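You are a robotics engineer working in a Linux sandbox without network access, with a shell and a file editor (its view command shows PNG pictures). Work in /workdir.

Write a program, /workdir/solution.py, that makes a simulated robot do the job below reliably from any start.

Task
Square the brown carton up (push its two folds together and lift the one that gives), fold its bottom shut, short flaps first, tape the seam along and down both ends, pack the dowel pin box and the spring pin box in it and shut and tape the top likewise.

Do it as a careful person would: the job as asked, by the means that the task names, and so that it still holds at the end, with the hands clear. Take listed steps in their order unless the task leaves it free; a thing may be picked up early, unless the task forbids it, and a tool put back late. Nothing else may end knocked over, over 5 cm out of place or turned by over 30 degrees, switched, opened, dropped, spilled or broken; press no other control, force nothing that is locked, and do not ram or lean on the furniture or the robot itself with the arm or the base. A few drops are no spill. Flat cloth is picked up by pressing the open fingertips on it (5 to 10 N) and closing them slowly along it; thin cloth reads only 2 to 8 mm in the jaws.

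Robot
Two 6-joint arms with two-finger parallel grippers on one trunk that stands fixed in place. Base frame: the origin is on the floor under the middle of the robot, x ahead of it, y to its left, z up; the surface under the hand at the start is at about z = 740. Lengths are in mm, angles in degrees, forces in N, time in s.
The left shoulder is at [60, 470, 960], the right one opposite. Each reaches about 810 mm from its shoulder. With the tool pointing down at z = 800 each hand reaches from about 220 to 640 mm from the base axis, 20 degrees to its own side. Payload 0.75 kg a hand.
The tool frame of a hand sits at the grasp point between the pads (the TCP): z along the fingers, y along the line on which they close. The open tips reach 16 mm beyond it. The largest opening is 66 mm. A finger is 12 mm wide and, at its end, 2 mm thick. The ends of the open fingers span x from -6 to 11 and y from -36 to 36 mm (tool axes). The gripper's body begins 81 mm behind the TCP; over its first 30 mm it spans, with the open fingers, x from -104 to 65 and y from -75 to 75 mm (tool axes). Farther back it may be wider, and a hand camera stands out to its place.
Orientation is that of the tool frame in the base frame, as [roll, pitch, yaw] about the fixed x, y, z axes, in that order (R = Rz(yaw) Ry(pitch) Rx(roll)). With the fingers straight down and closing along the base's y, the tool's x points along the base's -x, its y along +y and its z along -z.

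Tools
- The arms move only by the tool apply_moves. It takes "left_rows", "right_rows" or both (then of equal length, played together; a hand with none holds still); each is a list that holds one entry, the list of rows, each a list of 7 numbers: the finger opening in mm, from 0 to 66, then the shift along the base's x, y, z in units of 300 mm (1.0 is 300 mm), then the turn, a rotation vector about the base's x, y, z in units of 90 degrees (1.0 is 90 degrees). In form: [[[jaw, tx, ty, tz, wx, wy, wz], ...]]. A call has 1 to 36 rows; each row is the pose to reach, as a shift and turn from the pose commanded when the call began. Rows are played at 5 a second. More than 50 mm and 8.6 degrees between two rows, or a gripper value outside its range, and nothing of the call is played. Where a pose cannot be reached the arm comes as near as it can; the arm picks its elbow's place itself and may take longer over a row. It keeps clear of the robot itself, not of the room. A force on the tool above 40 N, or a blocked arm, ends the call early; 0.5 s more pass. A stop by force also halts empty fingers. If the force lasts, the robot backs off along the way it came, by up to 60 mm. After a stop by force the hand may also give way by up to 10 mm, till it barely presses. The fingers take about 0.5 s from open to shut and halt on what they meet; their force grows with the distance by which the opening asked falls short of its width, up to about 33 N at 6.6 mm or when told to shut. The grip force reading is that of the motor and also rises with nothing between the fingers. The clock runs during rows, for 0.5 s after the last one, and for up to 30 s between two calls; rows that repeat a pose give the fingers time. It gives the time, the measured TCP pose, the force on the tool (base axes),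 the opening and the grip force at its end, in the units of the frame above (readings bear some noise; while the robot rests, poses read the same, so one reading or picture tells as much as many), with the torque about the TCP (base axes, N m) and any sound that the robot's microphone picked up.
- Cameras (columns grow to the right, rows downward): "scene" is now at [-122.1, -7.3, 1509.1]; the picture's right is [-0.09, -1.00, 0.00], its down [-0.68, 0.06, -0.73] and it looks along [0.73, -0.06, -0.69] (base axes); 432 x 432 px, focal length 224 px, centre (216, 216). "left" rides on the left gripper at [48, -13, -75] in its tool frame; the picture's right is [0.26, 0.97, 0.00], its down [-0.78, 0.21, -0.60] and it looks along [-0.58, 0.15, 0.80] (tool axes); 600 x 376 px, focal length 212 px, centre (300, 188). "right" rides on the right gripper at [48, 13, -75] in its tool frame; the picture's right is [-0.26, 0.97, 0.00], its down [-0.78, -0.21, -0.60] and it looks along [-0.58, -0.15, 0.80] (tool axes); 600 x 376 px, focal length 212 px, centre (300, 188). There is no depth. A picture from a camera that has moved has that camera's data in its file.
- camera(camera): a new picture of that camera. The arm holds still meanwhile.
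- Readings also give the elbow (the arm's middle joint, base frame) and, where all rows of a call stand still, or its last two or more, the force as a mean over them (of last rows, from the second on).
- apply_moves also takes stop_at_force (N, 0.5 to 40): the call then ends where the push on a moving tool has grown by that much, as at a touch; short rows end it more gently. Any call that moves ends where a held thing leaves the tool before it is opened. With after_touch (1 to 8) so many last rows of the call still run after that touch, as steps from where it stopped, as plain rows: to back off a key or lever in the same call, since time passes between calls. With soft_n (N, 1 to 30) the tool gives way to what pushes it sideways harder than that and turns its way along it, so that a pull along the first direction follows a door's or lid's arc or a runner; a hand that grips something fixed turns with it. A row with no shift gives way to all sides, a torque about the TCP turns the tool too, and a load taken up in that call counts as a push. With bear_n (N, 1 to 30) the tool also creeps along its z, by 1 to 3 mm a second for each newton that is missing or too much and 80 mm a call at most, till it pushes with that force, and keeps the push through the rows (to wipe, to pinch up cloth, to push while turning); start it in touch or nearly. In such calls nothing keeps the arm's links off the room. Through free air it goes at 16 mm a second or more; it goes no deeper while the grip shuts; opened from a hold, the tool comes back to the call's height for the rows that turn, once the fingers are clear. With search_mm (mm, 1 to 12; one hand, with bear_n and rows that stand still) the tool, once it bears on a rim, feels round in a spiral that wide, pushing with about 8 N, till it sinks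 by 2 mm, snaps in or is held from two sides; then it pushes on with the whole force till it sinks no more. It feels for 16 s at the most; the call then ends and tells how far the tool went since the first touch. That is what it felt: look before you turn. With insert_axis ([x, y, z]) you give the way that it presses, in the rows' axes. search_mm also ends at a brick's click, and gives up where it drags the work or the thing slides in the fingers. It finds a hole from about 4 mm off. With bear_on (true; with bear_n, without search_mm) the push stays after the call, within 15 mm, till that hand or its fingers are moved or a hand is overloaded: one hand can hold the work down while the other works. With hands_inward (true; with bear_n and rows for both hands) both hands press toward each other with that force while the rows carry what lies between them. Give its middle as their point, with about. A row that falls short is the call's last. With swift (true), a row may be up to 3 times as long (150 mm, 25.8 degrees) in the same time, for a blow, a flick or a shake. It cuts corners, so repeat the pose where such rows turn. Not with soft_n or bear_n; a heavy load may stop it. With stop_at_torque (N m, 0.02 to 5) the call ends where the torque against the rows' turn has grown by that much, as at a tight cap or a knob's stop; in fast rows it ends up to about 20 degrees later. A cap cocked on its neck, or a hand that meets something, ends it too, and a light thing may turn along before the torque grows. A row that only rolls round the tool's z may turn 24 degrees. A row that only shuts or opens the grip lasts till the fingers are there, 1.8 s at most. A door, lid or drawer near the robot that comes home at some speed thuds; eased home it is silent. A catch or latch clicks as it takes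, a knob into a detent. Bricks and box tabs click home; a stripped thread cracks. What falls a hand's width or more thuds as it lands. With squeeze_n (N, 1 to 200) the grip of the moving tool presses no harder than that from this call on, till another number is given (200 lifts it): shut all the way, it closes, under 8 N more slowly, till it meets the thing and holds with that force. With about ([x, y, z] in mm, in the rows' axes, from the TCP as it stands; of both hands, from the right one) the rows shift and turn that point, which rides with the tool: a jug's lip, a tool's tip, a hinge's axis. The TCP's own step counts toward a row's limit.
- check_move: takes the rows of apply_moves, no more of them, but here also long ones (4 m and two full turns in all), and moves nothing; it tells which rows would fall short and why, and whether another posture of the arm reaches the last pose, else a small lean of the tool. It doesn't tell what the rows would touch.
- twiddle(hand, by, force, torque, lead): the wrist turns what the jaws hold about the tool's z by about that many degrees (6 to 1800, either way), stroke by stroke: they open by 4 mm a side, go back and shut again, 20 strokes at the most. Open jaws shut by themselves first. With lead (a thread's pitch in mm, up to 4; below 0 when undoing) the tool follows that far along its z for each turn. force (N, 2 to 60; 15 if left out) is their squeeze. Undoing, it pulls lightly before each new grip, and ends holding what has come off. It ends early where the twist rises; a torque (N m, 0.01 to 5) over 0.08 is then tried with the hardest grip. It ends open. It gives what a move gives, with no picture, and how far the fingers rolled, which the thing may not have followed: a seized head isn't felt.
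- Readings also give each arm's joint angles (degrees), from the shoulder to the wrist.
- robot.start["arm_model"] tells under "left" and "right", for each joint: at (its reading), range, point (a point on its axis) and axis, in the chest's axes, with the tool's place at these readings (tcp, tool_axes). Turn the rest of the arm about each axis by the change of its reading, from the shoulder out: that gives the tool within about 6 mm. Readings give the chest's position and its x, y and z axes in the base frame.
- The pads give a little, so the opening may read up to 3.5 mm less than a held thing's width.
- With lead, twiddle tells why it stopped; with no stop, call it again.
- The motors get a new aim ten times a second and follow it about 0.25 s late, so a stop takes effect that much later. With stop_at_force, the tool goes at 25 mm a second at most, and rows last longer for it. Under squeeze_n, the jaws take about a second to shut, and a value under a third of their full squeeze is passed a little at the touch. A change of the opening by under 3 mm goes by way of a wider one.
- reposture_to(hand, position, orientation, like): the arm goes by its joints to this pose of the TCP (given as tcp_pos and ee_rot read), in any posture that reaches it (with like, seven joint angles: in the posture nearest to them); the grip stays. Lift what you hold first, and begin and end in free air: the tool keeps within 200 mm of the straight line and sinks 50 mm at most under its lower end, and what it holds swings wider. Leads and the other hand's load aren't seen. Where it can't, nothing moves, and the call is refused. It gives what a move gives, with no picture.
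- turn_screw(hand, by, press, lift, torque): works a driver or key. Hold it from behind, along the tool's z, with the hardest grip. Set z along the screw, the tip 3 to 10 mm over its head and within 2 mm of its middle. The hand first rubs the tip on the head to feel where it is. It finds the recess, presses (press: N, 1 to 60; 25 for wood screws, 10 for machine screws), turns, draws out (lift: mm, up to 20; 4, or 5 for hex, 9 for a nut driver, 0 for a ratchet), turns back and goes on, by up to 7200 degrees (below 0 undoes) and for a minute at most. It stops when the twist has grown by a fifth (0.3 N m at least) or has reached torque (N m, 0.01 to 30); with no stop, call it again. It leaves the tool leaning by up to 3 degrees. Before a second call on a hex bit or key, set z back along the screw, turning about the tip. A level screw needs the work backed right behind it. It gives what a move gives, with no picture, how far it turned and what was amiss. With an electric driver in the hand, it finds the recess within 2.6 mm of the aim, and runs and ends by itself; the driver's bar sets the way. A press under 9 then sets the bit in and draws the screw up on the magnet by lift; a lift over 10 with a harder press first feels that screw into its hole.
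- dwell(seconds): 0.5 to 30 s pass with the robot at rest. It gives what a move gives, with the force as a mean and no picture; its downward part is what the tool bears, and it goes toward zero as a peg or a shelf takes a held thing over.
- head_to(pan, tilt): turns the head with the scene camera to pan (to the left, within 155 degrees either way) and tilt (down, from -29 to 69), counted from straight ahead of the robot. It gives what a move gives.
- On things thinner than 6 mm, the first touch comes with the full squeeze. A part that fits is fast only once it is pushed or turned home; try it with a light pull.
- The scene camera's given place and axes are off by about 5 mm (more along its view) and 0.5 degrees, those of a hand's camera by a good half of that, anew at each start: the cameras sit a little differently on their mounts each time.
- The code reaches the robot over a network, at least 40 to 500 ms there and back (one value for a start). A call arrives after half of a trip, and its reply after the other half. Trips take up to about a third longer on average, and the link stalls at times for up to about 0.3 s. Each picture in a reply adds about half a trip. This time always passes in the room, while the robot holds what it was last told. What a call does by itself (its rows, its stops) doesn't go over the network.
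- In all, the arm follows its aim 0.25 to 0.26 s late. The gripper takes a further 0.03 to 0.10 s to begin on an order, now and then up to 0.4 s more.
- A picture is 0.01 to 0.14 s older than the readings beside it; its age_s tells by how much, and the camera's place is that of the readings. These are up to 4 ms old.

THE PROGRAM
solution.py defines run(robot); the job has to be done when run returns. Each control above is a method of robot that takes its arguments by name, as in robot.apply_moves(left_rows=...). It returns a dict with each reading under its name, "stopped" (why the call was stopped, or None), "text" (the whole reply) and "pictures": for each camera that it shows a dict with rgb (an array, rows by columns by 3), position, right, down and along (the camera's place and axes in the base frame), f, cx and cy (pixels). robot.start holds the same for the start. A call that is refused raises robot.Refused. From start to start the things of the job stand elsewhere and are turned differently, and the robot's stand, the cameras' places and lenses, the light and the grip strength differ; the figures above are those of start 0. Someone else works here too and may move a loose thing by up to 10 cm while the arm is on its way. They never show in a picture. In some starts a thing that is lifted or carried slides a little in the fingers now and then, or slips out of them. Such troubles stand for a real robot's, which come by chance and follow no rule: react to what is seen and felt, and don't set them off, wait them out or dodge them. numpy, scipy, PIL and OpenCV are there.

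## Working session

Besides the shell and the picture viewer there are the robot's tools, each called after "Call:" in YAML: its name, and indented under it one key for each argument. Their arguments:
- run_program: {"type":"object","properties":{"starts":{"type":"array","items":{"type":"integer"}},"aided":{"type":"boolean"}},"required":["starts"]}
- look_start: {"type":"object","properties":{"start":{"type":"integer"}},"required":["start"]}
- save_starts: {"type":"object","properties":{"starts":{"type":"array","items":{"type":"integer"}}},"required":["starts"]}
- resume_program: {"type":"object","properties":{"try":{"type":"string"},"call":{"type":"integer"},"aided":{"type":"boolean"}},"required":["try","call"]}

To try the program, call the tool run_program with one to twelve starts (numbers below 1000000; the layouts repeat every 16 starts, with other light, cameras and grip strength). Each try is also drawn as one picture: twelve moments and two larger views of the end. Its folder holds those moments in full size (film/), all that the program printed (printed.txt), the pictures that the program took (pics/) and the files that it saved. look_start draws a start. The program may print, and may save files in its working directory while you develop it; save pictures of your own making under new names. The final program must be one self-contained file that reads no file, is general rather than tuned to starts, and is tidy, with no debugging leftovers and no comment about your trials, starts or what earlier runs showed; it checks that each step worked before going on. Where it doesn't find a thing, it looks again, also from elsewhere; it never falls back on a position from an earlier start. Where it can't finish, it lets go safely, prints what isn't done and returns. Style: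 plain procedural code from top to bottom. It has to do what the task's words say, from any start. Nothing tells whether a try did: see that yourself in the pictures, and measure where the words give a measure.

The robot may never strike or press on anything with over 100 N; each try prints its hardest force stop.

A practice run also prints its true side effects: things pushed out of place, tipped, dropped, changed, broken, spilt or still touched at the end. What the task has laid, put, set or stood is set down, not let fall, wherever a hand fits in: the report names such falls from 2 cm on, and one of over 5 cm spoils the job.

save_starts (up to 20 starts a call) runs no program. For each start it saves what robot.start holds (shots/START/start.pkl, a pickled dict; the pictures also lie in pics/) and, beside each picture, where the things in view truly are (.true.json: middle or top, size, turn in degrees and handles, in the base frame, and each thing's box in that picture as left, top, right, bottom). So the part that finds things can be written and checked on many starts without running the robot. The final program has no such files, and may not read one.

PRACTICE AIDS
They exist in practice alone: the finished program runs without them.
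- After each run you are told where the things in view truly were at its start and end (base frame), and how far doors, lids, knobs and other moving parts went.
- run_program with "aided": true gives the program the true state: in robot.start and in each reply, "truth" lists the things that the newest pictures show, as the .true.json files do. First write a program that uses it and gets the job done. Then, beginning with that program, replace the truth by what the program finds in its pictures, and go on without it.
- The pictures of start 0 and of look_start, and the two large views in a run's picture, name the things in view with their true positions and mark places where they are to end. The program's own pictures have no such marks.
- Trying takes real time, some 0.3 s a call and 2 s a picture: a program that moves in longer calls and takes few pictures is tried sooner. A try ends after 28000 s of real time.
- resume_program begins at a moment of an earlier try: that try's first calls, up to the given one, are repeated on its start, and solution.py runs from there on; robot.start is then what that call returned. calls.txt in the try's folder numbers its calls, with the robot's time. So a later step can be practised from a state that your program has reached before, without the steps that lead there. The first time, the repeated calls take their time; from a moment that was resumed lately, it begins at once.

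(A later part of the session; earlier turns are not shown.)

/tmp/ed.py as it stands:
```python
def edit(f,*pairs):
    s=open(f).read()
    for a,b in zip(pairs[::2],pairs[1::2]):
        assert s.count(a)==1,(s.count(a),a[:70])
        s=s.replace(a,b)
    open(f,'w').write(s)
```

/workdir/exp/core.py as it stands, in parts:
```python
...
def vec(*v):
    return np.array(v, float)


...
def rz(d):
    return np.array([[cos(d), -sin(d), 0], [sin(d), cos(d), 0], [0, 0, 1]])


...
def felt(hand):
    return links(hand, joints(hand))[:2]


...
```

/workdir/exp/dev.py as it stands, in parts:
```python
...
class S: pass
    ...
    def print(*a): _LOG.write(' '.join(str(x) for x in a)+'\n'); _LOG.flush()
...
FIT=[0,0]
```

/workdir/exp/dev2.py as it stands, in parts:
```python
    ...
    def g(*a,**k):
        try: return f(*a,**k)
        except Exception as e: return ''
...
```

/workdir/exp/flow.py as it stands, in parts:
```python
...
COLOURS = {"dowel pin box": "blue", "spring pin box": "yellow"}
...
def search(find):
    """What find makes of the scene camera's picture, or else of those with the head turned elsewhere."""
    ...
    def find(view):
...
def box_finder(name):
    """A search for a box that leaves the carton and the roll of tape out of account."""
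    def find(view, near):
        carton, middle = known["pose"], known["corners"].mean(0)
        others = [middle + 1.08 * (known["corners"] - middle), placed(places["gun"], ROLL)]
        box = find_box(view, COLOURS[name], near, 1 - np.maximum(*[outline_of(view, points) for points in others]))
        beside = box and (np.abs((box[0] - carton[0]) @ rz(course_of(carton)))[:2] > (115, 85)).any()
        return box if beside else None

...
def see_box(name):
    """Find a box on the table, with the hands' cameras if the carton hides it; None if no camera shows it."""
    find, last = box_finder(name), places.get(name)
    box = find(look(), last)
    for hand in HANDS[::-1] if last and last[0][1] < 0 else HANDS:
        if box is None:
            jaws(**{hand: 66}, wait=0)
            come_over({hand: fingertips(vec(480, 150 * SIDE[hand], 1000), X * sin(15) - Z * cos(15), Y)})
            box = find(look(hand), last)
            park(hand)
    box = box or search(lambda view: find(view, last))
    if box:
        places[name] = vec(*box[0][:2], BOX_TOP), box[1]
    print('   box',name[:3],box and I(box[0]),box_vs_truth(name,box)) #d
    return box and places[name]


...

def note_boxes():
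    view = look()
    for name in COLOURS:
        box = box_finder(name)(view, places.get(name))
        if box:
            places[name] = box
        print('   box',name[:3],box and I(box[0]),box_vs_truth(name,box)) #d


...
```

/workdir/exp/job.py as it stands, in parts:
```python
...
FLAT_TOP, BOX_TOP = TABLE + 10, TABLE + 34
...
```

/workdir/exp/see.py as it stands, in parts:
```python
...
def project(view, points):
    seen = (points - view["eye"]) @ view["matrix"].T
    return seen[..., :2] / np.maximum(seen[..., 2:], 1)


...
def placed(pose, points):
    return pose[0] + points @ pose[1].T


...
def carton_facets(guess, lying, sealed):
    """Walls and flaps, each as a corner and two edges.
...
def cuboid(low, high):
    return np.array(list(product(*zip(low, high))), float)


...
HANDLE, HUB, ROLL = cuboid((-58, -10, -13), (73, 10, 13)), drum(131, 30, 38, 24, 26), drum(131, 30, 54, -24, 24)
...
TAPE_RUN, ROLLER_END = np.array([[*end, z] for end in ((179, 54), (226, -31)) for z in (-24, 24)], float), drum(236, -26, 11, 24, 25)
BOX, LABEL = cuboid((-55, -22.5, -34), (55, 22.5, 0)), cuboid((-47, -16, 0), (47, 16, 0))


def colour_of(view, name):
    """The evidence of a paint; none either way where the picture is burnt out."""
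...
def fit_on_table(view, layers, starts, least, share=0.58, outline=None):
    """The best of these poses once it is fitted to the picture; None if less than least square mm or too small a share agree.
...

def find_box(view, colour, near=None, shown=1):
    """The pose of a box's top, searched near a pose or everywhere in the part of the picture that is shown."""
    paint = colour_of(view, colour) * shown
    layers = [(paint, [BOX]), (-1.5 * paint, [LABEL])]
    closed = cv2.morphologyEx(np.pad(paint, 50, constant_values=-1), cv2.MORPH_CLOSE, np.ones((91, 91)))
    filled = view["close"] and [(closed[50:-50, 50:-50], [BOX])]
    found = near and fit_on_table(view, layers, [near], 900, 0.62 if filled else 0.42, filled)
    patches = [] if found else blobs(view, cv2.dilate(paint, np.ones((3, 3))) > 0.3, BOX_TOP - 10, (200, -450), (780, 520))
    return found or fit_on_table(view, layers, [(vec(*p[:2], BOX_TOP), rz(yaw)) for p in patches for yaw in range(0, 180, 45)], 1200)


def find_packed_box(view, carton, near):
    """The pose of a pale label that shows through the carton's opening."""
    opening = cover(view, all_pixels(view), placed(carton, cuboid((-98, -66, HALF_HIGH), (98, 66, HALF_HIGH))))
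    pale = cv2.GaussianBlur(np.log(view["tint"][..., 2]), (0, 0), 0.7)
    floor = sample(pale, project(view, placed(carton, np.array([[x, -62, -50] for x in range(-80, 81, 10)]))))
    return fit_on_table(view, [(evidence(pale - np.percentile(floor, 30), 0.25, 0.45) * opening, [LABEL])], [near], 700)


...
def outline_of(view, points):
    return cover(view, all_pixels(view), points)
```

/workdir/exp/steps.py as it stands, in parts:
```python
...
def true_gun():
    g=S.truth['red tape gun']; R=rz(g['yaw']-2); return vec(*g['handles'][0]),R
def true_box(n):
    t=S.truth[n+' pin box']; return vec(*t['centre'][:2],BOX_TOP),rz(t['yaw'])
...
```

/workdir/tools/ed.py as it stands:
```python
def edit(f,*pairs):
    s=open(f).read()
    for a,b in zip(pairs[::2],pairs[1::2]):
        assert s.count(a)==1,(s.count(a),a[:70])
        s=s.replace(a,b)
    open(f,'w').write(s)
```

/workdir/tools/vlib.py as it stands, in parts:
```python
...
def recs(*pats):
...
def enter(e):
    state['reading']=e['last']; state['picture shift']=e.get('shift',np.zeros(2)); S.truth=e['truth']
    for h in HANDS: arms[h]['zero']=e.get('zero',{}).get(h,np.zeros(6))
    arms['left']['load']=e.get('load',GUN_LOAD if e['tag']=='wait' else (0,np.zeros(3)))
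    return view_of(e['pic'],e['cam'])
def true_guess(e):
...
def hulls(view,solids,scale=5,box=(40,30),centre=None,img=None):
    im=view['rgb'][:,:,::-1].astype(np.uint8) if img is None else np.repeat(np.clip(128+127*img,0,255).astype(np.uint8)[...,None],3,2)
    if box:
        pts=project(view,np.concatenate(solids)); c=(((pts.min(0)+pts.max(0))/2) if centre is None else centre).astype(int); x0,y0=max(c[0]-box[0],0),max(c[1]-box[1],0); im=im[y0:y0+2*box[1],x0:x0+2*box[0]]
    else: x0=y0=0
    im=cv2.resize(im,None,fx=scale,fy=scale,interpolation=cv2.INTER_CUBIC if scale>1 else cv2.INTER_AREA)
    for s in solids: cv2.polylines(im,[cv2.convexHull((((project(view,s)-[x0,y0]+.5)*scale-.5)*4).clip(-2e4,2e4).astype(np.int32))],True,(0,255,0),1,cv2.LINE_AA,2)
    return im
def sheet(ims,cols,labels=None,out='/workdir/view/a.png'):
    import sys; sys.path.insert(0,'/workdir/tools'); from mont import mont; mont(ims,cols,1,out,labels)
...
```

```bash
cd /workdir && cat exp/dev.py | head -90; cat /tmp/vb.py; cat tools/s3.sh
```

```text
import pickle, os, copy
np.set_printoptions(precision=1, suppress=True, linewidth=200)
class S: pass
_LOG=open('log.txt','w') if __name__!='offline' else None
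if _LOG:
    def print(*a): _LOG.write(' '.join(str(x) for x in a)+'\n'); _LOG.flush()
V={}
def I(v): return '('+','.join(str(int(round(x))) for x in v)+')'
def upd(r):
    if 'truth' in r:
        new={t['name'].replace('brown carton ',''):t for t in r['truth']}; anyc=any('carton' in t['name'] for t in new.values())
        S.truth={**{k:t for k,t in S.truth.items() if not(anyc and 'carton' in t['name'])},**new}
def mark(): S.hist[S.call]=copy.deepcopy((arms,V,{k:v for k,v in state.items() if k not in('robot','reading')}))
_call=call; _play=play
def call(name,**a):
    r=_call(name,**a); S.call+=1; upd(r); mark()
    S.reads[S.call]=dict({k:v for k,v in r.items() if k not in('pictures','truth','text')},truth=S.truth)
    odd=[f'{k}: {v}' for k,v in r.items() if not k.startswith(('left_','right_','left joints','right joints','chest','head','time','truth','pictures','text','stop','taken'))]
    if odd: print('   '+' '.join(o[:110] for o in odd if 'stops so far' not in o).replace('heard: ','~'))
    if name=='camera':
        c=a['camera']; P=r['pictures'][c]; tag=getattr(S,'tag',None) or __import__('sys')._getframe(2).f_code.co_name; S.tag=None
        S.rec.append(dict(tag=tag,cam=c,pic=P,call=S.call,truth=S.truth,zero={h:arms[h]['zero'] for h in HANDS},load=arms['left']['load'],shift=state['picture shift'],last={k:v for k,v in state['reading'].items() if k not in('pictures','truth','text')}))
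    if r.get('stopped'): print(f'   [{S.call}] STOP',r['stopped'][:90])
    return r
def play(*a,**k):
    ok=_play(*a,**k); mark(); return ok
def pic(c,tag=None):
    S.tag=tag; return look(c)
def st(tag='',hands=HANDS):
    s=f"[{S.call}] {tag}:"
    for h in hands:
        p,R=pose_of(h); o=float(reading(h,'opening'))
        s+=f" {h[0].upper()} {I(p)} d{I(p-goal_of(h)[0])} F{I(reading(h,'force'))}"+(f" o{o}" if abs(o-arms[h]['jaw'])>1 else '')
    print(s)
def cart():
    T=S.truth; th=[T[n]['now'] if n!='back wall' else 180-T[n]['now'] for n in('left wall','right wall','back wall') if n in T]
    th=np.mean(th) if th else 90; d=vec(-cos(th),sin(th),0); n=vec(sin(th),cos(th),0)
    L0,R0=vec(100,0,0),vec(-100,0,0)
    W={'front':vec(0,-1.75,0),'right':R0+70*d-1.75*n,'left':L0+70*d+1.75*n,'back':140*d+vec(0,1.75,0)}
    P={'right':R0,'back':R0+140*d,'left':L0+140*d}; M=[];O=[]
    for w,c in W.items():
        k='brown carton' if w=='front' else w+' wall'
        if k in T:
            M.append(c);O.append(T[k]['centre'])
            if w in P: M.append(P[w]);O.append(T[k]['pivot'])
        for e,s in(('top',1),('bottom',-1)):
            k=f'{w} {e} flap'
            if k in T: M.append(c+Z*s*(50.5 if w in('front','back') else 46.5));O.append(T[k]['pivot'])
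    if len(M)<3 or np.linalg.matrix_rank(np.array(M)-np.mean(M,0),tol=1)<2:
        t=T['brown carton']; a=heading(t['yaw']+180); p=vec(*t['centre']); print('     (front wall only)',t)
        up=0 if p[2]<760 else 1 if p[2]<830 else -1
        c=up*Z if up else np.cross(a,Z); R=np.column_stack([a,np.cross(c,a),c]); return p+71.75*R[:,1]*(1 if up==0 else V.get('fs',1)),R,th
    M=np.array(M);O=np.array(O,float)
    R=Rotation.align_vectors(O-O.mean(0),M-M.mean(0))[0].as_matrix()
    return O.mean(0)+R@(70*d-M.mean(0)),R,th
def cs(tag=''):
    try: p,R,th=cart()
    except Exception: print('     no carton'); return
    fl=' '.join(''.join(w[0] for w in n.split()[:2])+f"={t['now']:.0f}" for n,t in sorted(S.truth.items()) if 'flap' in n and abs(t['now'])>1.5)
    print(f'     {tag} C{I(p)} a{I(100*R[:,0])} c{I(100*R[:,2])} th{th:.0f} {fl}')
def tr(*names):
    print('      ',' '.join(f"{n[-7:]}:"+I(t.get('centre',t.get('top')))+''.join(f" {k}{t[k]:.0f}" for k in('yaw','tilt') if k in t) for n,t in S.truth.items() if n in names))
def run(robot):
    S.hist={}; S.reads={}; S.call=0; S.rec=[]; S.truth={}
    state['robot']=robot; state['reading']=robot.start; upd(robot.start)
    if RESUME:
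        S.call=RESUME[1]; f=f'/workdir/{RESUME[0]}/state.pkl'
        if os.path.exists(f): S.hist=pickle.load(open(f,'rb'))
    saved=S.hist.get(S.call)
    if 'left_tcp_pos' not in robot.start: call('dwell',seconds=0.5)
    if saved and len(saved)>=2:
        if len(saved)>2: state.update(saved[2])
        for h in HANDS: arms[h].update(saved[0][h])
        V.update(saved[1])
    else:
        for h in HANDS:
            adopt(h); arms[h]['jaw']=float(np.clip(reading(h,'opening'),0,66))
    try: main()
    except Exception:
        import traceback; print('EXC',' | '.join(f'{f.name}:{f.line[:60]}' for f in traceback.extract_tb(__import__('sys').exc_info()[2])[-3:]),traceback.format_exc().splitlines()[-1])
    finally:
        mark(); pickle.dump(S.rec,open('rec.pkl','wb')); pickle.dump(S.hist,open('state.pkl','wb')); pickle.dump(S.reads,open('reads.pkl','wb'))
FIT=[0,0]
exec(open('/workdir/tools/vlib.py').read())
rg=np.random.default_rng(1); tot=bad=0
for e in recs('091_start230','092','093','094','098'):
    if e['cam']!='scene' and e['tag'] in('closer_look','see_box') and e.get('stage') in(11,12):
        v=enter(e); out=[]
        for n in('dowel','spring'):
            if n+' pin box' not in S.truth: continue
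            B=true_box(n)
            if np.linalg.norm(B[0]-v['eye'])>(160 if e['tag']=='closer_look' else 420) or not in_picture(v,B[0][None])[0] or S.truth[n+' pin box']['centre'][2]>760: continue
            F=[]
            for k in range(8):
                f=find_box(v,COLOURS[n+' pin box'],(B[0]+np.r_[rg.normal(0,8,2),0],rz(rg.normal(0,5))@B[1])); tot+=1
                F.append(None if f is None else np.r_[f[0]-B[0],100*FIT[0]/FIT[1]])
            ok=[f for f in F if f is not None]
            if len(ok)<8 or np.ptp(ok,axis=0)[:2].max()>5 or min(f[3] for f in ok)<80: print(e['run'],e['k'],e['tag'],n,*[f is not None and I(f) for f in F])
print(tot)
#!/bin/bash
# s3.sh RUNPREFIX: troubles and doubtful readings
cd /workdir
for d in runs/$1*; do echo "## $(basename $d) $(grep '^==' $d/log.txt | tail -1 | cut -d' ' -f2) $(grep -E 'Not done|is packed' $d/log.txt | cut -c1-13) $(awk '/^==/{s=$2} (s==4||s==13)&&/left the tool/{next} /Trouble|While|EXC|STOP|NARROW|   at |news|   cal |thud|crack/{print s ":" $0} /   tape /{print s ":T",$(NF-4),$(NF-2),$NF} /   in /{print s ":" $0}' $d/log.txt | sed -E 's/Trouble while [^:]*:/!/; s/stopped in row [0-9]+ \((.)[a-z]* hand\): the force.*/F\1/; s/stopped in row [0-9]+ \((.)[a-z]* hand\): the held.*/slip\1/; s/:[0-9]{3,4}//g; s/ (move|play|sweep):?//g; s/STOP//; s/\.0//g; s/[\x27]//g; s/ +/ /g' | cut -c1-90 | tr '\n' ';' | cut -c1-${2:-700})"; done
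```

```bash
cd /workdir && cp exp/see.py exp/see_E.py && cp exp/flow.py exp/flow_E.py && cp exp/job.py exp/job_E.py && cat tools/ctx.py && cat > /tmp/v1.py <<'EOF'
exec(open('/workdir/tools/vlib.py').read())
ims=[];L=[]
for e in recs('099_start258','099_start259'):
    if e['cam']=='scene' and e['tag'] in('see_box',) and len([l for l in L if l.startswith(e['run'][-3:])])<1:
        v=enter(e); B=true_box('spring')
        ims+= [hulls(v,[placed(B,BOX)],3,(110,70),centre=project(v,vec(520,-250,760))),hulls(v,[placed(B,BOX)],3,(110,70),centre=project(v,vec(520,-250,760)),img=colour_of(v,'yellow'))]; L+=[e['run'][-3:],'']
sheet(ims,2,L)
EOF
python /tmp/v1.py
```

```text
import sys
__name__='offline'
exec(open('/workdir/exp/core.py').read()); RESUME=None; STOP=99
for _f in 'dev steps job see flow dev2'.split(): exec(compile(open(f'/workdir/exp/{_f}.py').read(),_f,'exec'))
def load(run,call=None):
    h=pickle.load(open(f'/workdir/runs/{run}/state.pkl','rb')); k=call or max(h)
    for x in HANDS: arms[x].update(h[k][0][x])
    V.update(h[k][1]); return k
```

View /workdir/view/a.png

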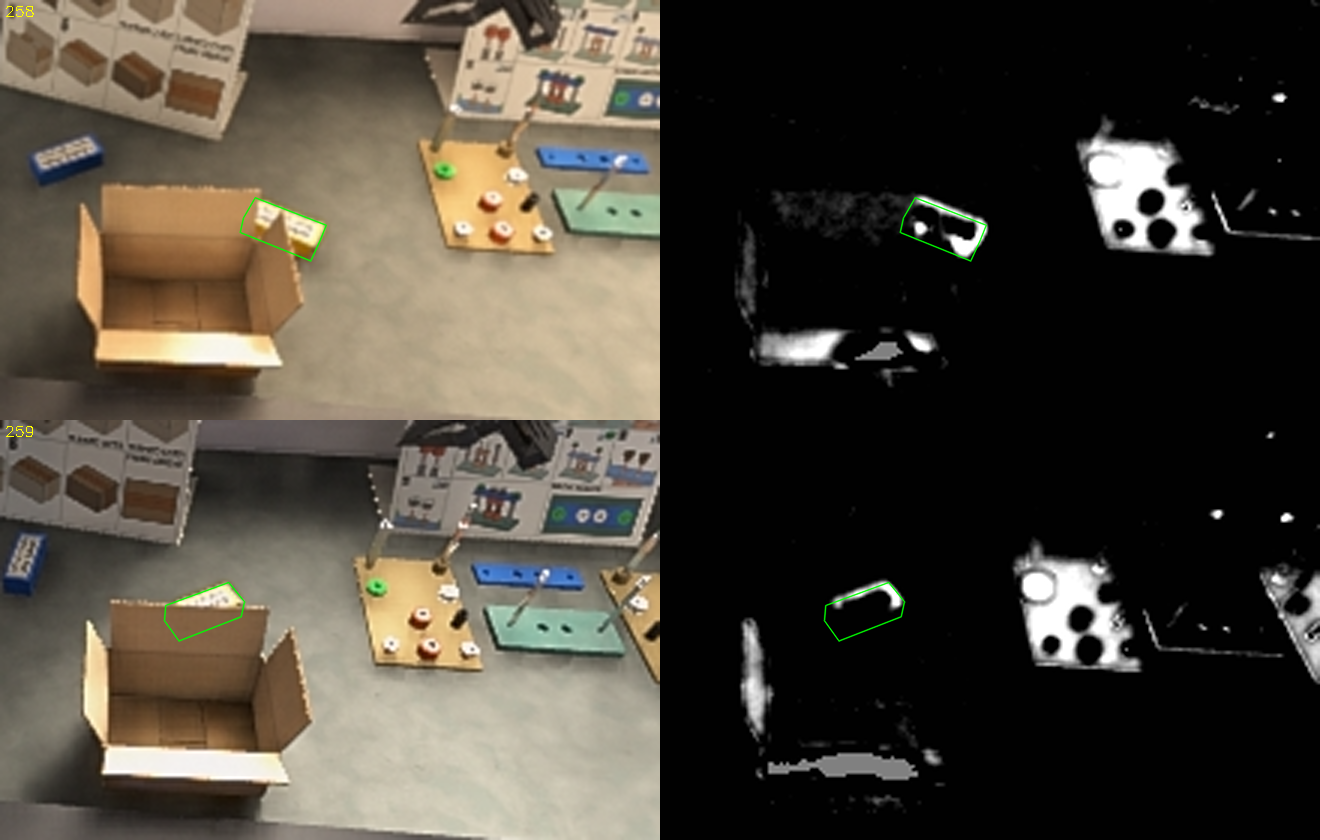

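```bash
cd /workdir && python - <<'EOF'
exec(open('/workdir/tools/ed.py').read())
edit('exp/see.py',
'''BOX, LABEL = cuboid((-55, -22.5, -34), (55, 22.5, 0)), cuboid((-47, -16, 0), (47, 16, 0))
''','''BOX, LABEL = cuboid((-55, -22.5, -34), (55, 22.5, 0)), cuboid((-47, -16, 0), (47, 16, 0))
AROUND_BOX = cuboid((-68, -36, -34), (68, 36, 0))
''',
'''def find_box(view, colour, near=None, shown=1):
    """The pose of a box's top, searched near a pose or everywhere in the part of the picture that is shown."""
    paint = colour_of(view, colour) * shown
    layers = [(paint, [BOX]), (-1.5 * paint, [LABEL])]
''','''def find_box(view, colour, near, shown, within):
    """The pose of a box's top in the part of the picture that is shown: near a pose if there is one, or within so far of it."""
    paint = colour_of(view, colour) * shown
    stray = np.maximum(paint, 0)
    layers = [(paint + stray, [BOX]), (-1.5 * paint, [LABEL]), (-stray, [AROUND_BOX])]
''',
'''    return found or fit_on_table(view, layers, [(vec(*p[:2], BOX_TOP), rz(yaw)) for p in patches for yaw in range(0, 180, 45)], 1200)
''','''    patches = [p for p in patches if not near or np.linalg.norm(p - near[0]) < within]
    return found or fit_on_table(view, layers, [(vec(*p[:2], BOX_TOP), rz(yaw)) for p in patches for yaw in range(0, 180, 45)], 1200)
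''')
edit('exp/flow.py',
'''    def find(view, near):
        carton, middle''','''    def find(view, near, within=160):
        carton, middle''',
'''near, 1 - np.maximum(*[outline_of(view, points) for points in others]))''','''near, 1 - np.maximum(*[outline_of(view, points) for points in others]), within)''',
'''    box = box or search(lambda view: find(view, last))''','''    box = box or search(lambda view: find(view, last, np.inf))''')
EOF
cat > /tmp/v2.py <<'EOF'
exec(open('/workdir/tools/vlib.py').read())
import sys
src=open('/workdir/exp/see_E.py').read(); i=src.index('def find_box('); exec(src[i:src.index('def find_packed_box')].replace('def find_box(','def find_old('))
tot=collections.Counter()
for e in recs('094','098','099'):
    if e['cam']=='scene' and e['tag'] in('note_boxes','see_box') and e['cart'] is not None:
        v=enter(e); g,lying,sealed=true_guess(e); g[4:]=np.nan_to_num(g[4:]); f=carton_facets(g,lying,sealed)
        C=np.concatenate([f[:,0],f.sum(1),f[:,:2].sum(1),f[:,::2].sum(1)]); m=C.mean(0)
        try: G=true_gun()
        except Exception: continue
        shown=1-np.maximum(outline_of(v,m+1.08*(C-m)),outline_of(v,placed(G,ROLL)))
        for n in('dowel','spring'):
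            if n+' pin box' not in S.truth or S.truth[n+' pin box']['centre'][2]>760: continue
            B=true_box(n)
            if np.linalg.norm((B[0]-e['cart'][0])[:2])<70: continue
            c=COLOURS[n+' pin box']; row=[]
            for nm,fn in(('old',lambda nr:find_old(v,c,nr,shown)),('new',lambda nr:find_box(v,c,nr,shown,160))):
                for nr in(None,(B[0]+vec(4,-3,0),rz(3)@B[1])):
                    r=fn(nr); d=None if r is None else np.linalg.norm((r[0]-B[0])[:2]); k='none' if r is None else 'ok' if d<10 else 'off' if d<30 else 'FALSE'
                    tot[nm,nr is not None,k]+=1; row.append(k+(f'{FIT[0]/FIT[1]:.2f}' if r is not None else ''))
            if [x[:2] for x in row[:2]]!=[x[:2] for x in row[2:]]: print(e['run'][-3:],e['k'],e['tag'][:3],n[:3],*row)
print(sorted(tot.items()))
EOF
time python /tmp/v2.py | tail -40
```

```text
258 49 see spr FALSE0.59 FALSE0.59 none none
258 52 see spr none ok0.94 none none
258 53 see spr none ok0.94 none none
258 58 see spr FALSE0.58 ok0.94 none none
258 59 see spr none ok0.94 none none
258 63 see spr FALSE0.58 ok0.95 none none
258 64 see spr FALSE0.59 ok0.93 none none
258 68 see spr FALSE0.59 ok0.93 none none
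258 71 see spr FALSE0.59 ok0.94 none none
258 74 see spr FALSE0.58 ok0.94 none none
258 77 see spr FALSE0.59 ok0.94 none none
258 80 see spr FALSE0.58 ok0.94 none none
259 74 see spr FALSE0.60 FALSE0.60 none none
259 78 see spr FALSE0.59 FALSE0.59 none none
259 81 see spr FALSE0.68 FALSE0.68 none none
259 82 see spr FALSE0.70 FALSE0.70 none none
259 85 see spr FALSE0.70 FALSE0.70 none none
259 86 see spr FALSE0.67 FALSE0.67 none none
259 89 see spr FALSE0.70 FALSE0.70 none none
259 90 see spr FALSE0.68 FALSE0.68 none none
261 2 not dow off0.92 off0.92 off0.84 ok0.85
261 2 not spr ok0.98 off0.98 off0.82 off0.83
261 48 see dow none ok0.86 none none
261 49 see dow none ok0.86 none none
261 51 see dow none ok0.85 none none
261 51 see spr ok0.95 ok0.95 none ok0.77
261 52 see dow none ok0.87 none none
261 52 see spr ok0.95 ok0.93 none ok0.79
261 56 see dow none ok0.89 none none
262 51 see spr ok0.95 ok0.93 none ok0.68
262 52 see spr ok0.94 ok0.94 none ok0.68
262 58 see dow ok0.89 ok0.93 none ok0.68
273 2 not dow ok0.93 ok0.92 none ok0.58
273 51 see dow ok0.82 ok0.85 none ok0.46
273 52 see dow ok0.82 ok0.83 none ok0.45
273 54 see dow ok0.83 ok0.84 none ok0.48
273 55 see dow ok0.87 ok0.85 none ok0.48
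273 59 see dow ok0.85 ok0.84 none ok0.47
273 61 see dow none ok0.92 none none
[(('new', False, 'none'), 104), (('new', False, 'off'), 30), (('new', False, 'ok'), 109), (('new', True, 'none'), 69), (('new', True, 'off'), 30), (('new', True, 'ok'), 144), (('old', False, 'FALSE'), 21), (('old', False, 'none'), 49), (('old', False, 'off'), 30), (('old', False, 'ok'), 143), (('old', True, 'FALSE'), 11), (('old', True, 'none'), 32), (('old', True, 'off'), 30), (('old', True, 'ok'), 170)]
real	9m2.419s
user	8m23.867s
sys	0m28.030s
```

```bash
cd /workdir && python - <<'EOF'
exec(open('/workdir/tools/ed.py').read())
edit('exp/see.py',
'''AROUND_BOX = cuboid((-68, -36, -34), (68, 36, 0))
''','',
'''    stray = np.maximum(paint, 0)
    layers = [(paint + stray, [BOX]), (-1.5 * paint, [LABEL]), (-stray, [AROUND_BOX])]
''','''    layers = [(paint, [BOX]), (-1.5 * paint, [LABEL])]
''',
'''    patches = [p for p in patches if not near or np.linalg.norm(p - near[0]) < within]
    return found or fit_on_table(view, layers, [(vec(*p[:2], BOX_TOP), rz(yaw)) for p in patches for yaw in range(0, 180, 45)], 1200)
''','''    starts = [(vec(*p[:2], BOX_TOP), rz(yaw)) for p in patches for yaw in range(0, 180, 45)
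              if not near or np.linalg.norm(p - near[0]) < within]
    return found or fit_on_table(view, layers, starts, 1200, 0.75)
''')
EOF
grep -h "closer" runs/09[3-9]*/log.txt | awk '{print $2,$3,$4}' | tr '\n' ';' | cut -c1-3000; echo; cat tools/lat.py; cat tools/far.py; grep -n "def gs" -A14 exp/steps.py
```

```text
(1,2,-3) 1 (5922,6317);(7,1,-1) -1 (5152,5482);(8,-7,-5) 0 (3103,3329);(4,0,-5) 1 (3169,3386);(7,1,-1) -1 (5849,6098);(4,0,0) 1 (6535,6746);(3,3,-2) -3 (2418,2510);(5,1,-4) 1 (3139,3302);(5,1,0) 0 (6121,6310);(-4,-4,1) 0 (7793,7974);(-4,-1,-3) -1 (2165,2319);(-2,-1,-3) 1 (2305,2481);(-3,-4,0) -1 (8255,8435);(2,2,-3) -1 (6217,6608);(3,3,-3) -1 (6779,7133);(4,3,-6) 2 (2327,2578);(2,4,-6) -1 (2019,2297);(2,2,-3) -1 (6764,7083);(2,2,-2) 0 (7349,7807);(4,-2,-3) -1 (5389,5623);(-3,-1,-3) 2 (2324,2409);(2,-5,-7) 1 (2880,3318);(3,-3,-2) -1 (7001,7276);(-6,3,-3) 1 (9026,9412);(-1,-5,1) -1 (2746,2864);(13,-1,1) -1 (1895,2143);(-3,3,-7) 2 (2488,2771);(-7,3,-2) 1 (9751,10081);(16,11,1) -2 (3357,3433);(2,19,0) -2 (5340,5548);(4,9,2) 0 (6040,6213);(-4,-13,-1) 7 (9257,9628);(-3,-13,-2) 7 (9768,10236);(-4,-13,-1) 7 (9994,10360);(-4,-14,-1) 7 (8421,8687);(-1,0,0) 0 (8134,8331);(-2,-2,-2) -2 (8482,8743);(-1,-3,-3) -1 (8406,8721);(-2,-2,-2) -2 (8439,8706);(-2,-2,-2) -1 (9066,9372);(0,0,-3) 0 (-3142,3142);(0,0,-3) 0 (-3144,3144);(0,0,-3) 0 (-3143,3143);(0,0,-3) 0 (-3136,3136);(0,0,-3) 0 (-3142,3142);(5,5,-1) 0 (4049,4302);(-1,-6,0) 0 (3331,3449);(4,-1,-2) 1 (5142,5425);(5,-1,-3) 1 (5140,5453);(4,-4,-2) -1 (3327,3505);(-4,-3,-4) 0 (3140,3317);(5,1,-2) 1 (4713,5015);(0,-6,0) -1 (6383,6651);(-2,-3,-3) 4 (2428,2549);(0,-7,-3) -1 (2653,2893);(1,-7,-1) -1 (5965,6204);(3,2,-1) 0 (5005,5165);(7,3,-4) 0 (3095,3326);(-26,-14,1) 2 (1734,3584);(37,22,2) 2 (1740,3561);(37,21,2) 3 (1822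,3707);(-12,-35,2) 2 (1852,4091);(4,3,-6) 1 (1648,2787);(2,2,-1) 0 (5331,5514);(5,4,0) 1 (4193,4642);(-1,-5,0) 0 (3627,3746);(8,0,-4) 3 (3041,3410);(12,0,-5) 12 (3167,3498);(6,4,-1) 1 (4885,5103);(0,-3,-3) -1 (6260,6540);(-21,48,4) -27 (3129,5307);(97,-13,3) 89 (3019,4352);(4,-3,-6) -1 (2749,3261);(0,0,-3) 0 (1797,3673);(-27,46,4) -31 (3202,5430);(-26,47,4) -31 (3144,5358);(-27,46,4) -31 (3117,5359);(0,0,-3) 0 (3011,5196);(3,4,-2) -1 (6919,7203);(2,4,-2) -1 (7075,7337);(2,3,-3) -1 (7219,7429);(131,6,3) -42 (5881,6962);(0,0,-3) 0 (4098,7081);(128,5,3) -40 (6562,7731);(-17,320,-2) -12 (4142,6262);(-18,321,-2) -13 (3799,6284);(3,2,1) 0 (4762,5077);(4,-2,-4) 1 (2322,2443);(-1,-3,-4) 0 (2795,3072);(3,2,1) 0 (4878,5096);(6,-1,-3) -1 (3734,4267);(3,2,-3) 0 (3372,3563);(15,3,-8) -2 (2454,2755);(6,-1,-3) -1 (4573,5050);(5,0,-3) -1 (4544,4915);(5,-2,-4) 0 (4794,5179);(-1,-3,-3) 1 (5936,6292);(-2,-4,-4) 1 (4068,5170);(0,-6,-2) -3 (1805,2841);(8,-9,-4) 1 (2232,2508);(0,0,-3) 0 (745,2764);(-2,-2,-2) 1 (3112,4199);(-2,-2,-2) 0 (3757,4871);

import re,glob,sys,numpy as np
T=lambda s:np.array(eval(s),float); A={'6':[],'15':[]}
for pat in sys.argv[1:]:
  for d in sorted(glob.glob(f'/workdir/runs/{pat}*')):
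    L=open(d+'/log.txt').read().split('\n'); stg=0; r={}; holds=[]
    for l in L:
        if l.startswith('== '): stg=l.split()[1]
        m=re.match(r'   fit .*e(\(\S+\)) z',l)
        if m and not r: ce=T(m[1])
        m=re.match(r'   hold (\S+) \S+ true (\(\S+?\))',l)
        if m: holds.append(T(m[1])-T(m[2]))
        m=re.search(r'\] \((-?\d+), (-?\d+), (\d+).*felt(\S+) true(\S+) al',l)
        if m:
            k=(int(m[1]),int(m[2]),int(m[3])); r[k]=T(m[5])[1]
        if l.startswith('   tape'):
            try:
                row=[(ce[1]-ce[0])*.707,ce[2],*holds[0],holds[1][1],r[(-86,-46,94)],r[(-35,-8,78)],r[(25,-8,38)],r[(76,-8,4)],r[(124,-12,3)],r[(102,-42,3)]]; A[stg].append(row)
                if '-v' in sys.argv: print(d[14:17]+d[23:],stg,np.round(row).astype(int))
            except Exception: pass
            r={}; holds=[]
print('cartlat cartyaw h0x h0y h0z h1y | near top-35 top25 top76 edge far')
for s,a in A.items(): print(s,len(a),np.round(np.median(a,0),1),'\n  sd',np.round(np.std(a,0),1))
import re,glob,sys
for pat in sys.argv[1:]:
  for d in sorted(glob.glob(f'/workdir/runs/{pat}*')):
    L=open(d+'/log.txt').read().split('\n'); stg=0; row=None
    for i,l in enumerate(L):
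        if l.startswith('== '): stg=l.split()[1]
        if '(124, -12, 3)' in l: row=''; 
        if row is not None:
            m=re.search(r'\((102), (-\d+), 3\)b\((-?\d+),(-?\d+),(-?\d+)\) felt\S+ true(\S+) al(-?\d+) gz(\S+)',l)
            if m: row+=f" b{m[3]}"+(f" {m[6]} al{m[7]} gz{m[8]}" if m[2]!='-12' else '')
            if '~' in l: row+=' '+l.strip()[1:2]
            if l.startswith('   tape'): print(d[14:17]+d[23:],stg,row,l[-9:]); row=None
27:def gs(carton,tag,hold):
28-    r=gun_true(); p,R=felt('left'); t=carton[1][:,0]; A=np.array([t,np.cross(Z,t),Z]); c=cart()[0]+TOP*Z
29-    ro,G=r
30-    print(f"[{S.call}] {tag} felt{I(A@(p+R@hold[0]-carton[0]-TOP*Z))} true{I(A@(ro-c))} al{np.degrees(np.arctan2(-G[2,0],-G[:,0]@t)):.0f} gz{I(np.degrees([G[:,2]@t,G[2,2]]))}")
31-def true_gun():
32-    g=S.truth['red tape gun']; R=rz(g['yaw']-2); return vec(*g['handles'][0]),R
33-def true_box(n):
34-    t=S.truth[n+' pin box']; return vec(*t['centre'][:2],BOX_TOP),rz(t['yaw'])
35-def look0(tag=None):
36-    pic('scene',tag); call('dwell',seconds=.5); cs('@'+(tag or ''))
37-
38-def dbg_carry(k,pose,n):
39-    p,R,th=cart(); R=R if R[:,0]@pose[1][:,0]>0 else R@rz(180); a=pose[1][:,0]
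40-    F=(reading('left','force')-reading('right','force'))@a/2
41-    S.line=(S.line if k else '   ')+f" [{k} F{F:.0f} g{(tip_of('left')-tip_of('right'))@a:.0f} th{th:.0f} w{I(np.degrees(rotvec(R@pose[1].T)))}]"*(k%3==0 or k==n-1)
```

```bash
cd /workdir && python tools/lat.py 093 094 098 099 -v; python tools/far.py 094 098 099
```

```text
094231 6 [ 1  0 -1  2 -4  4  7  2  1  1  4 -8]
094231 15 [ 3  0  0 -1 -3  3 10  5  3  2  7 -1]
094233 6 [-1  0 -1  6  0  5  7  3  3  3  6 -5]
094233 15 [ 1  0 -4  6  1  2  5  0  2  2  4  5]
094235 6 [ 0 -1 -2  0  0  1  7  1  0 -1  0 -9]
094235 15 [ 1  0 -4  3 -1 -1  0  2  7  6  9  9]
094236 6 [-1  0 -3  3 -1  0 -1  0  5  4  7 13]
094236 6 [-2  0 -1  1 -1 -1  2  2  5  2  7  1]
094236 15 [ -1   0  -5   6   0  -2 -10  -5  -2  -2  -2  -1]
094236 15 [-1  0 -3  4  1  1 -8 -6  0 -1 -1 -1]
094237 6 [ -2   1 -10   3  -6   5   4   4   4  -3  -7 -14]
094237 15 [  1   1 -11   9  -6   5   5   3   3  -1   6   6]
094239 6 [ -3   0 -15  21   0  12   5   4   8   6   7  -1]
094239 15 [ -1   0 -15  19   0  11   5   9  12  12  13  15]
098256 6 [-4  0 -5  8  4  4  8  2  4  6  8 -4]
098257 6 [ 4  1 -2 11 -3  4 10  2  4  6  8 -1]
098257 15 [ 5  1 -3 12 -3  3  6  3  4  4 11  7]
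098260 6 [ 1  0 -5  1 -6  2  4  4  3  6 10  5]
098260 15 [ 3  0 -6  2 -6  2  4 -4  3  1  7  8]
098268 6 [-4  0 -4  5  3 -1  1  2  5  2  3 -6]
098268 15 [-1  0 -1  3  3  0  4  1  2 -2  7  7]
099256 6 [-2  0 -3  6  3  4  4  1  3  3  9  6]
099256 15 [-1  0 -2  6  4  5  1 -1  1  1  9 10]
099258 6 [-1  0 -7  6 -4  6  4  1  2  2  5 -1]
099259 6 [ 0  0 -5  9 -1  6 10  3  4  0  5 -4]
099259 6 [-1  0 -5 10 -1  2  5  3  6  5  5  0]
099259 6 [ 0  0 -7 11  0  2  7  0  3  1  5  2]
099261 6 [ 1  1 -3  8 -2  4  6  1  3  3  4 -6]
099262 6 [ 2  0 -5 13 -2  1  6  5  4  5  8 12]
099262 15 [ 4  1 -3 11 -2  3  6  3  7  7 13 18]
099262 15 [ 4  1 -4 11  0  3  6  3  6 10 18 26]
099262 15 [ 4  1 -3 13  0  3  9  7 12 11 23 29]
099273 6 [ 1  0 -6  7 -4  3  6  1  4  4  7 -8]
099273 15 [ 4  0 -6  8 -3  1  4  3  7  6 11 10]
cartlat cartyaw h0x h0y h0z h1y | near top-35 top25 top76 edge far
6 19 [-0.7  0.  -5.   6.  -1.   4.   6.   2.   4.   3.   6.  -1. ] 
  sd [1.9 0.4 3.3 4.9 2.7 2.9 2.7 1.4 1.7 2.5 3.7 6.8]
15 15 [ 1.4  0.  -4.   6.   0.   3.   5.   3.   3.   2.   9.   8. ] 
  sd [2.1 0.5 3.7 5.  2.8 2.9 5.4 4.1 3.9 4.6 6.2 8.7]
094231 6  r b-17 r b-15 (118,-8,-47) al7 gz(-9,1) s  far 0.61
094231 15  r b-18 r b-18 (117,-1,-41) al7 gz(-9,1) s  far 0.57
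094233 6  r b-17 r b-13 (117,-5,-39) al3 gz(-8,1) s  far 0.61
094233 15  r b-21 b-15 r b-14 (116,5,-50) al4 gz(-7,1) s s  far 0.69
094235 6  r b-20 b-14 r b-14 (118,-9,-43) al6 gz(-11,0) s  far 0.73
094235 15  r b-24 b-14 r b-14 (115,9,-41) al4 gz(-6,1) s  far 0.69
094236 6  s b-15 r b-13 (115,13,-47) al7 gz(-1,-2) s  far 0.65
094236 6  r b-15 r b-13 (117,1,-55) al9 gz(-6,1) s  far 0.64
094236 15  b0 b0 b1 (114,-1,32) al2 gz(-8,2)  far 0.02
094236 15  b0 b0 b1 (121,-1,31) al4 gz(-8,2)  far 0.01
094237 6  r b-16 r b-16 (118,-14,-53) al7 gz(-11,1) s  far 0.49
094237 15  r b-18 b-15 r b-14 (117,6,-52) al6 gz(-7,1) s  far 0.55
094239 6  r b-17 r b-17 (117,-1,-34) al-0 gz(-7,1) r  far 0.60
094239 15  r b-24 b-14 r b-14 (115,15,-40) al1 gz(-3,1) r  far 0.62
098256 6  r b-17 r b-16 (118,-4,-46) al4 gz(-9,2) s  far 0.67
098257 6  r b-15 r b-14 (116,-1,-45) al4 gz(-6,1) s  far 0.51
098257 15  r b-16 r b-16 (115,7,-56) al4 gz(-5,1) s  far 0.56
098260 6  r b-17 r b-15 (117,5,-44) al6 gz(-5,0) s  far 0.55
098260 15  r b-20 b-14 r b-14 (116,8,-43) al5 gz(-6,2) s  far 0.72
098268 6  r b-18 r b-16 (118,-6,-53) al6 gz(-9,1) s  far 0.71
098268 15  r b-20 b-14 r b-14 (117,7,-53) al6 gz(-7,1) s  far 0.71
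099256 6  r b-15 r b-14 (115,6,-49) al6 gz(-5,1) s  far 0.63
099256 15  r b-21 b-14 r b-14 (116,10,-52) al6 gz(-6,2) s  far 0.72
099258 6  r b-16 r b-14 (117,-1,-48) al6 gz(-6,1) s  far 0.63
099259 6  r b-18 b-15 r b-14 (117,-4,-41) al3 gz(-9,2) s  far 0.82
099259 6  r b-16 r b-14 (116,0,-43) al4 gz(-5,0) s  far 0.78
099259 6  r b-16 r b-14 (116,2,-43) al4 gz(-4,0) s  far 0.74
099261 6  r b-18 b-14 r b-14 (117,-6,-43) al4 gz(-8,1) s  far 0.55
099262 6  r b-16 r b-14 (115,12,-51) al4 gz(-2,0) s  far 0.53
099262 15  b-24 b-14 b-13 (115,18,-45) al3 gz(-4,2) s  far 0.05
099262 15  b-22 b-14 b-14 (114,26,-46) al4 gz(-1,1) s  far 0.01
099262 15  b-20 b-15 b-15 (114,29,-50) al3 gz(-2,2) s  far 0.06
099273 6  r b-18 r b-16 (117,-8,-43) al4 gz(-8,-1) r  far 0.48
099273 15  r b-22 r b-14 r b-14 (115,10,-46) al4 gz(-6,0) s  far 0.61
```

```bash
cd /workdir && cat > tools/lat2.py <<'EOF'
import re,glob,sys,numpy as np
T=lambda s:np.array(eval(s),float)
K=[(-86,-46),(-35,-8),(25,-8),(62,-8),(76,-8),(100,-8),(124,-12),(102,-12),(102,-42)]
print('felt/true-felt at',K)
for pat in sys.argv[1:]:
  for d in sorted(glob.glob(f'/workdir/runs/{pat}*')):
    stg=0; r={}
    for l in open(d+'/log.txt'):
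        if l.startswith('== '): stg=l.split()[1]
        m=re.search(r'\] \((-?\d+), (-?\d+), (\d+).*felt(\S+) true(\S+) al',l)
        if m: r[int(m[1]),int(m[2])]=T(m[4])[1],T(m[5])[1]
        if l.startswith('   tape'):
            print(d[14:17]+d[23:],f'{stg:2}',' '.join(f'{r[k][0]:3.0f}/{r[k][1]-r[k][0]:<3.0f}' if k in r else '   -   ' for k in K),l[-5:-1]); r={}
EOF
python tools/lat2.py 094 098 099; grep -n "^== 15" -A200 runs/099_start262/log.txt | grep -E "fit|hold:|C\(" | cut -c1-170
```

```text
felt/true-felt at [(-86, -46), (-35, -8), (25, -8), (62, -8), (76, -8), (100, -8), (124, -12), (102, -12), (102, -42)]
094231 6    3/4    -4/6    -2/3    -2/2    -3/4    -2/1     1/3    -5/0    -7/-1  0.61
094231 15   1/9    -7/12   -4/7    -4/6    -3/5    -3/7     1/6    -5/9    -7/6   0.57
094233 6    3/4    -4/7    -3/6    -3/4    -3/6    -2/5     1/5    -4/3    -6/1   0.61
094233 15   0/5    -6/6    -3/5    -4/5    -3/5    -2/6    -1/5    -4/7    -4/9   0.69
094235 6    1/6    -4/5    -3/3    -2/-1   -2/1    -2/-2    1/-1   -5/-2   -5/-4  0.73
094235 15   0/0    -7/9    -4/11   -4/8    -4/10   -3/8     0/9    -5/15   -6/15  0.69
094236 6    1/-2   -6/6    -4/9    -3/6    -2/6    -1/8    -1/8    -5/15   -4/17  0.65
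094236 6    2/0    -5/7    -3/8    -3/5    -3/5    -2/7     0/7    -6/7    -7/8   0.64
094236 15  -8/-2   -8/3    -8/6    -8/6    -9/7    -7/8    -8/6    -8/6    -8/7   0.02
094236 15  -9/1    -9/3    -8/8    -7/7    -8/7    -8/5    -9/8    -9/8    -9/8   0.01
094237 6    2/2    -5/9    -3/7    -2/-2   -3/0    -2/-1   -1/-6   -7/-7   -7/-7  0.49
094237 15   1/4    -6/9    -3/6    -3/2    -3/2    -1/3     0/6    -4/9    -4/10  0.55
094239 6    1/4    -5/9    -3/11   -3/8    -1/7     0/7     1/6    -4/2    -6/5   0.60
094239 15   0/5    -8/17   -2/14   -2/13   -2/14   -2/13   -1/14   -5/21   -3/18  0.62
098256 6    2/6    -4/6    -3/7    -3/9    -4/10   -2/7     1/7    -5/3    -8/4   0.67
098257 6    2/8    -5/7    -3/7    -1/5    -2/8    -2/9     0/8    -4/3    -6/5   0.51
098257 15   1/5    -7/10    0/4    -5/3    -4/8    -3/6     0/11   -4/16   -8/15  0.56
098260 6    3/1    -4/8    -3/6    -1/10   -3/9    -2/7     0/10   -6/12   -6/11  0.55
098260 15   0/4    -7/3    -2/5    -4/5    -5/6    -3/8    -1/8    -6/12   -5/13  0.72
098268 6    1/0    -5/7    -3/8    -2/4    -2/4    -2/4     0/3    -5/0    -8/2   0.71
098268 15   1/3    -8/9    -5/7    -4/3    -4/2    -2/4    -1/8    -4/12   -4/11  0.71
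099256 6    2/2    -5/6    -4/7    -2/7    -5/8    -3/9     0/9    -5/10   -7/13  0.63
099256 15   0/1    -6/5    -4/5    -5/6    -5/6    -2/5     0/9    -4/14   -5/15  0.72
099258 6    2/2    -4/5    -4/6    -5/5    -4/6    -3/6    -1/6    -5/6    -6/5   0.63
099259 6    2/8    -4/7    -3/7    -2/5    -4/4    -3/6     1/4    -4/-1   -5/1   0.82
099259 6    1/4    -6/9    -2/8    -3/9    -3/8    -3/8    -1/6    -6/10   -6/6   0.78
099259 6    2/5    -5/5    -3/6    -3/6    -4/5    -3/6     0/5    -5/6    -6/8   0.74
099261 6    3/3    -5/6    -3/6    -3/5    -2/5    -1/5     1/3    -4/0    -4/-2  0.55
099262 6    1/5    -4/9    -3/7    -3/7    -5/10   -3/9    -3/11   -6/16   -6/18  0.53
099262 15   0/6    -7/10   -3/10   -3/8    -2/9    -3/13   -1/14   -5/24   -5/23  0.05
099262 15   1/5    -7/10   -3/9    -3/11   -4/14   -2/14    0/18   -6/32   -7/33  0.01
099262 15  -1/10   -7/14   -2/14   -4/15   -3/14   -3/14   -1/24   -6/34   -5/34  0.06
099273 6    2/4    -4/5    -2/6    -3/7    -2/6    -2/6     0/7    -4/0    -7/-1  0.48
099273 15   2/2    -6/9    -4/11   -5/11   -5/11   -3/11    0/11   -5/15   -4/14  0.61
145-   fit (314,10,45,93,85,53,89,51) 0.01 | e(-6,0,1) z792 th88 bt=50 ft=50 lt=88 rt=94
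148-      C(320,11,792) a(72,70,0) c(0,0,100) th88 bt=90 ft=88 lt=91 rt=94
169-[624] hold: R (306,-81,861) d(10,-1,9) F(1,-5,17)
170-      C(320,11,792) a(72,70,0) c(0,0,100) th88 bt=90 ft=90 lt=91
199-   fit (314,11,45,92,89,86,92,92) 0.01 | e(-5,-1,1) z792 th87 bt=90 ft=90 lt=90 rt=94
203-   fit (314,10,45,92,89,85,93,92) 0.01 | e(-6,-1,1) z792 th87 bt=90 ft=90 lt=90 rt=94
206-      C(321,10,792) a(71,70,0) c(0,0,100) th87 bt=90 ft=90 lt=90 rt=94
227-[725] hold: R (307,-81,861) d(10,-1,9) F(2,-3,20)
228-      C(321,10,792) a(71,70,0) c(0,0,100) th87 bt=90 ft=90 lt=91
257-   fit (315,10,45,93,91,88,91,95) 0.01 | e(-5,0,1) z792 th87 bt=90 ft=90 lt=90 rt=94
261-   fit (315,10,45,92,90,85,93,92) 0.01 | e(-6,0,1) z792 th87 bt=90 ft=90 lt=90 rt=94
264-      C(322,8,792) a(71,71,0) c(0,0,100) th87 bt=90 ft=90 lt=90 rt=94
285-[828] hold: R (308,-81,861) d(10,-1,9) F(5,-1,18)
286-      C(322,8,792) a(71,71,0) c(0,0,100) th87 bt=90 ft=90 lt=90
315-   fit (316,8,46,93,89,88,92,94) 0.00 | e(-5,0,0) z792 th87 bt=90 ft=90 lt=90 rt=93
```

```bash
cd /workdir && sed -n 149,200p runs/099_start262/log.txt | cut -c1-130 | sed -E 's/^\[[0-9]+\] //; s/~a rip.*/RIP/; s/~a snap.*/SNAP/' | tr '\n' ';' | sed 's/   */ /g' | cut -c1-3500
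```

```text
 closer (6,-1,-3) -1 (4573,5050);gun: L (368,229,760) d(2,13,0) F(-3,4,6) o22.1; lifted 21.6 30.9 (141,29,125)(-1,0,1);(90, 45, 10, 25)b(-1,-1,-1) felt(91,26,46) true(80,37,50) al10 gz(-8,-3); hold (136,28,131) (3,0,5) true (139,17,133)(2,-2,2) (12609,13192);(-115, 60, 78, 25)b(2,2,-1) felt(-117,23,61) true(-118,26,67) al78 gz(-4,-1); hold (134,32,132) (0,-2,2) true (133,29,130)(0,-2,2) (8110,8570);(-140, -56, 94, -4)b(-3,5,-4) felt(-137,-9,-52) true(-139,-5,-45) al94 gz(0,-1);(-112, -54, 94, -4)b(2,0,1) felt(-114,-4,-55) true(-116,5,-48) al94 gz(-6,0); ~rip;(-86, -46, 94, -4)b(19,-4,0) felt(-105,0,-46) true(-117,6,-42) al89 gz(-4,0); ~rip;(-86, -2, 94, -4)b(12,0,-5) felt(-98,-4,3) true(-109,1,7) al90 gz(-2,-1);(-86, 6, 94, -4)b(2,1,-4) felt(-88,-5,10) true(-98,0,14) al91 gz(-2,-1); ~rip;(-76, -8, 78)b(4,5,-15) felt(-80,-5,7) true(-90,2,12) al76 gz(-1,-1);(-70, -8, 78)b(7,5,-14) felt(-77,-5,6) true(-87,2,12) al76 gz(-2,-1);(-70, -8, 78)b(7,8,-19) felt(-77,-8,6) true(-87,1,12) al75 gz(-1,-1); ~rip;(-35, -8, 78)b(8,7,-19) felt(-43,-7,6) true(-54,3,12) al75 gz(-1,-1);hold: R (306,-81,861) d(10,-1,9) F(1,-5,17); C(320,11,792) a(72,70,0) c(0,0,100) th88 bt=90 ft=90 lt=91; ~rip;(-15, -8, 68)b(7,8,-18) felt(-22,-8,6) true(-32,2,11) al65 gz(-3,0); ~rip;(5, -8, 54)b(10,4,-15) felt(-5,-4,2) true(-24,6,13) al49 gz(-4,2); ~rip;(25, -8, 38)b(9,3,-13) felt(16,-3,-4) true(-3,7,12) al32 gz(-4,3); ~rip, rip;(45, -8, 22)b(4,5,-15) felt(41,-5,-8) true(24,3,13) al16 gz(-6,4); ~rip;(62, -8, 8)b(2,3,-17) felt(60,-3,-9) true(48,5,12) al2 gz(-7,4); ~rip;(76, -8, 4)b(2,2,-16) felt(74,-2,-9) true(63,7,12) al-1 gz(-6,4); ~rip;(84, -8, 4)b(1,2,-15) felt(83,-2,-10) true(71,11,11) al-1 gz(-6,5);(92, -8, 4)b(3,3,-15) felt(89,-3,-10) true(77,10,13) al-2 gz(-6,5);(100, -8, 4)b(3,3,-15) felt(97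,-3,-10) true(86,10,13) al-2 gz(-6,5); ~rip;(108, -8, 4)b(3,4,-15) felt(105,-4,-10) true(94,9,12) al-2 gz(-6,5);(116, -8, 4)b(1,1,-15) felt(115,-1,-11) true(103,12,13) al-2 gz(-6,5);(124, -8, 4)b(-1,0,-6) felt(125,0,-20) true(113,13,1) al0 gz(-6,4);(124, -12, 3)b(-3,1,-1) felt(127,-1,-28) true(116,13,-12) al1 gz(-6,3);(102, -12, 3)b(-24,10,-6) felt(126,-10,-24) true(116,13,-12) al3 gz(-6,1);(102, -12, 3)b(-14,5,-1) felt(125,-5,-29) true(115,19,-17) al4 gz(-4,2);(102, -42, 3)b(-13,5,-4) felt(124,-5,-56) true(115,18,-45) al3 gz(-4,2); ~snap;(114, -44, 78)b(-16,10,-14) felt(139,-10,-48) true(138,10,-43) al81 gz(0,2);(100, 110, 60, 200)b(-2,-1,1) felt(112,201,91) true(102,222,96) al62 gz(0,4); gun (306,222,769) 1 e(-6,-2,2); fit (314,11,45,92,89,86,92,92) 0.01 | e(-5,-1,1) z792 th87 bt=90 ft=90 lt=90 rt=94; tape (31,35,38,42,46,50,54,56,56,57,58,55,60) (-9,-9,-10,-12,-13,-13,-14) gaps 0 near 0.70 far 0.05;
```

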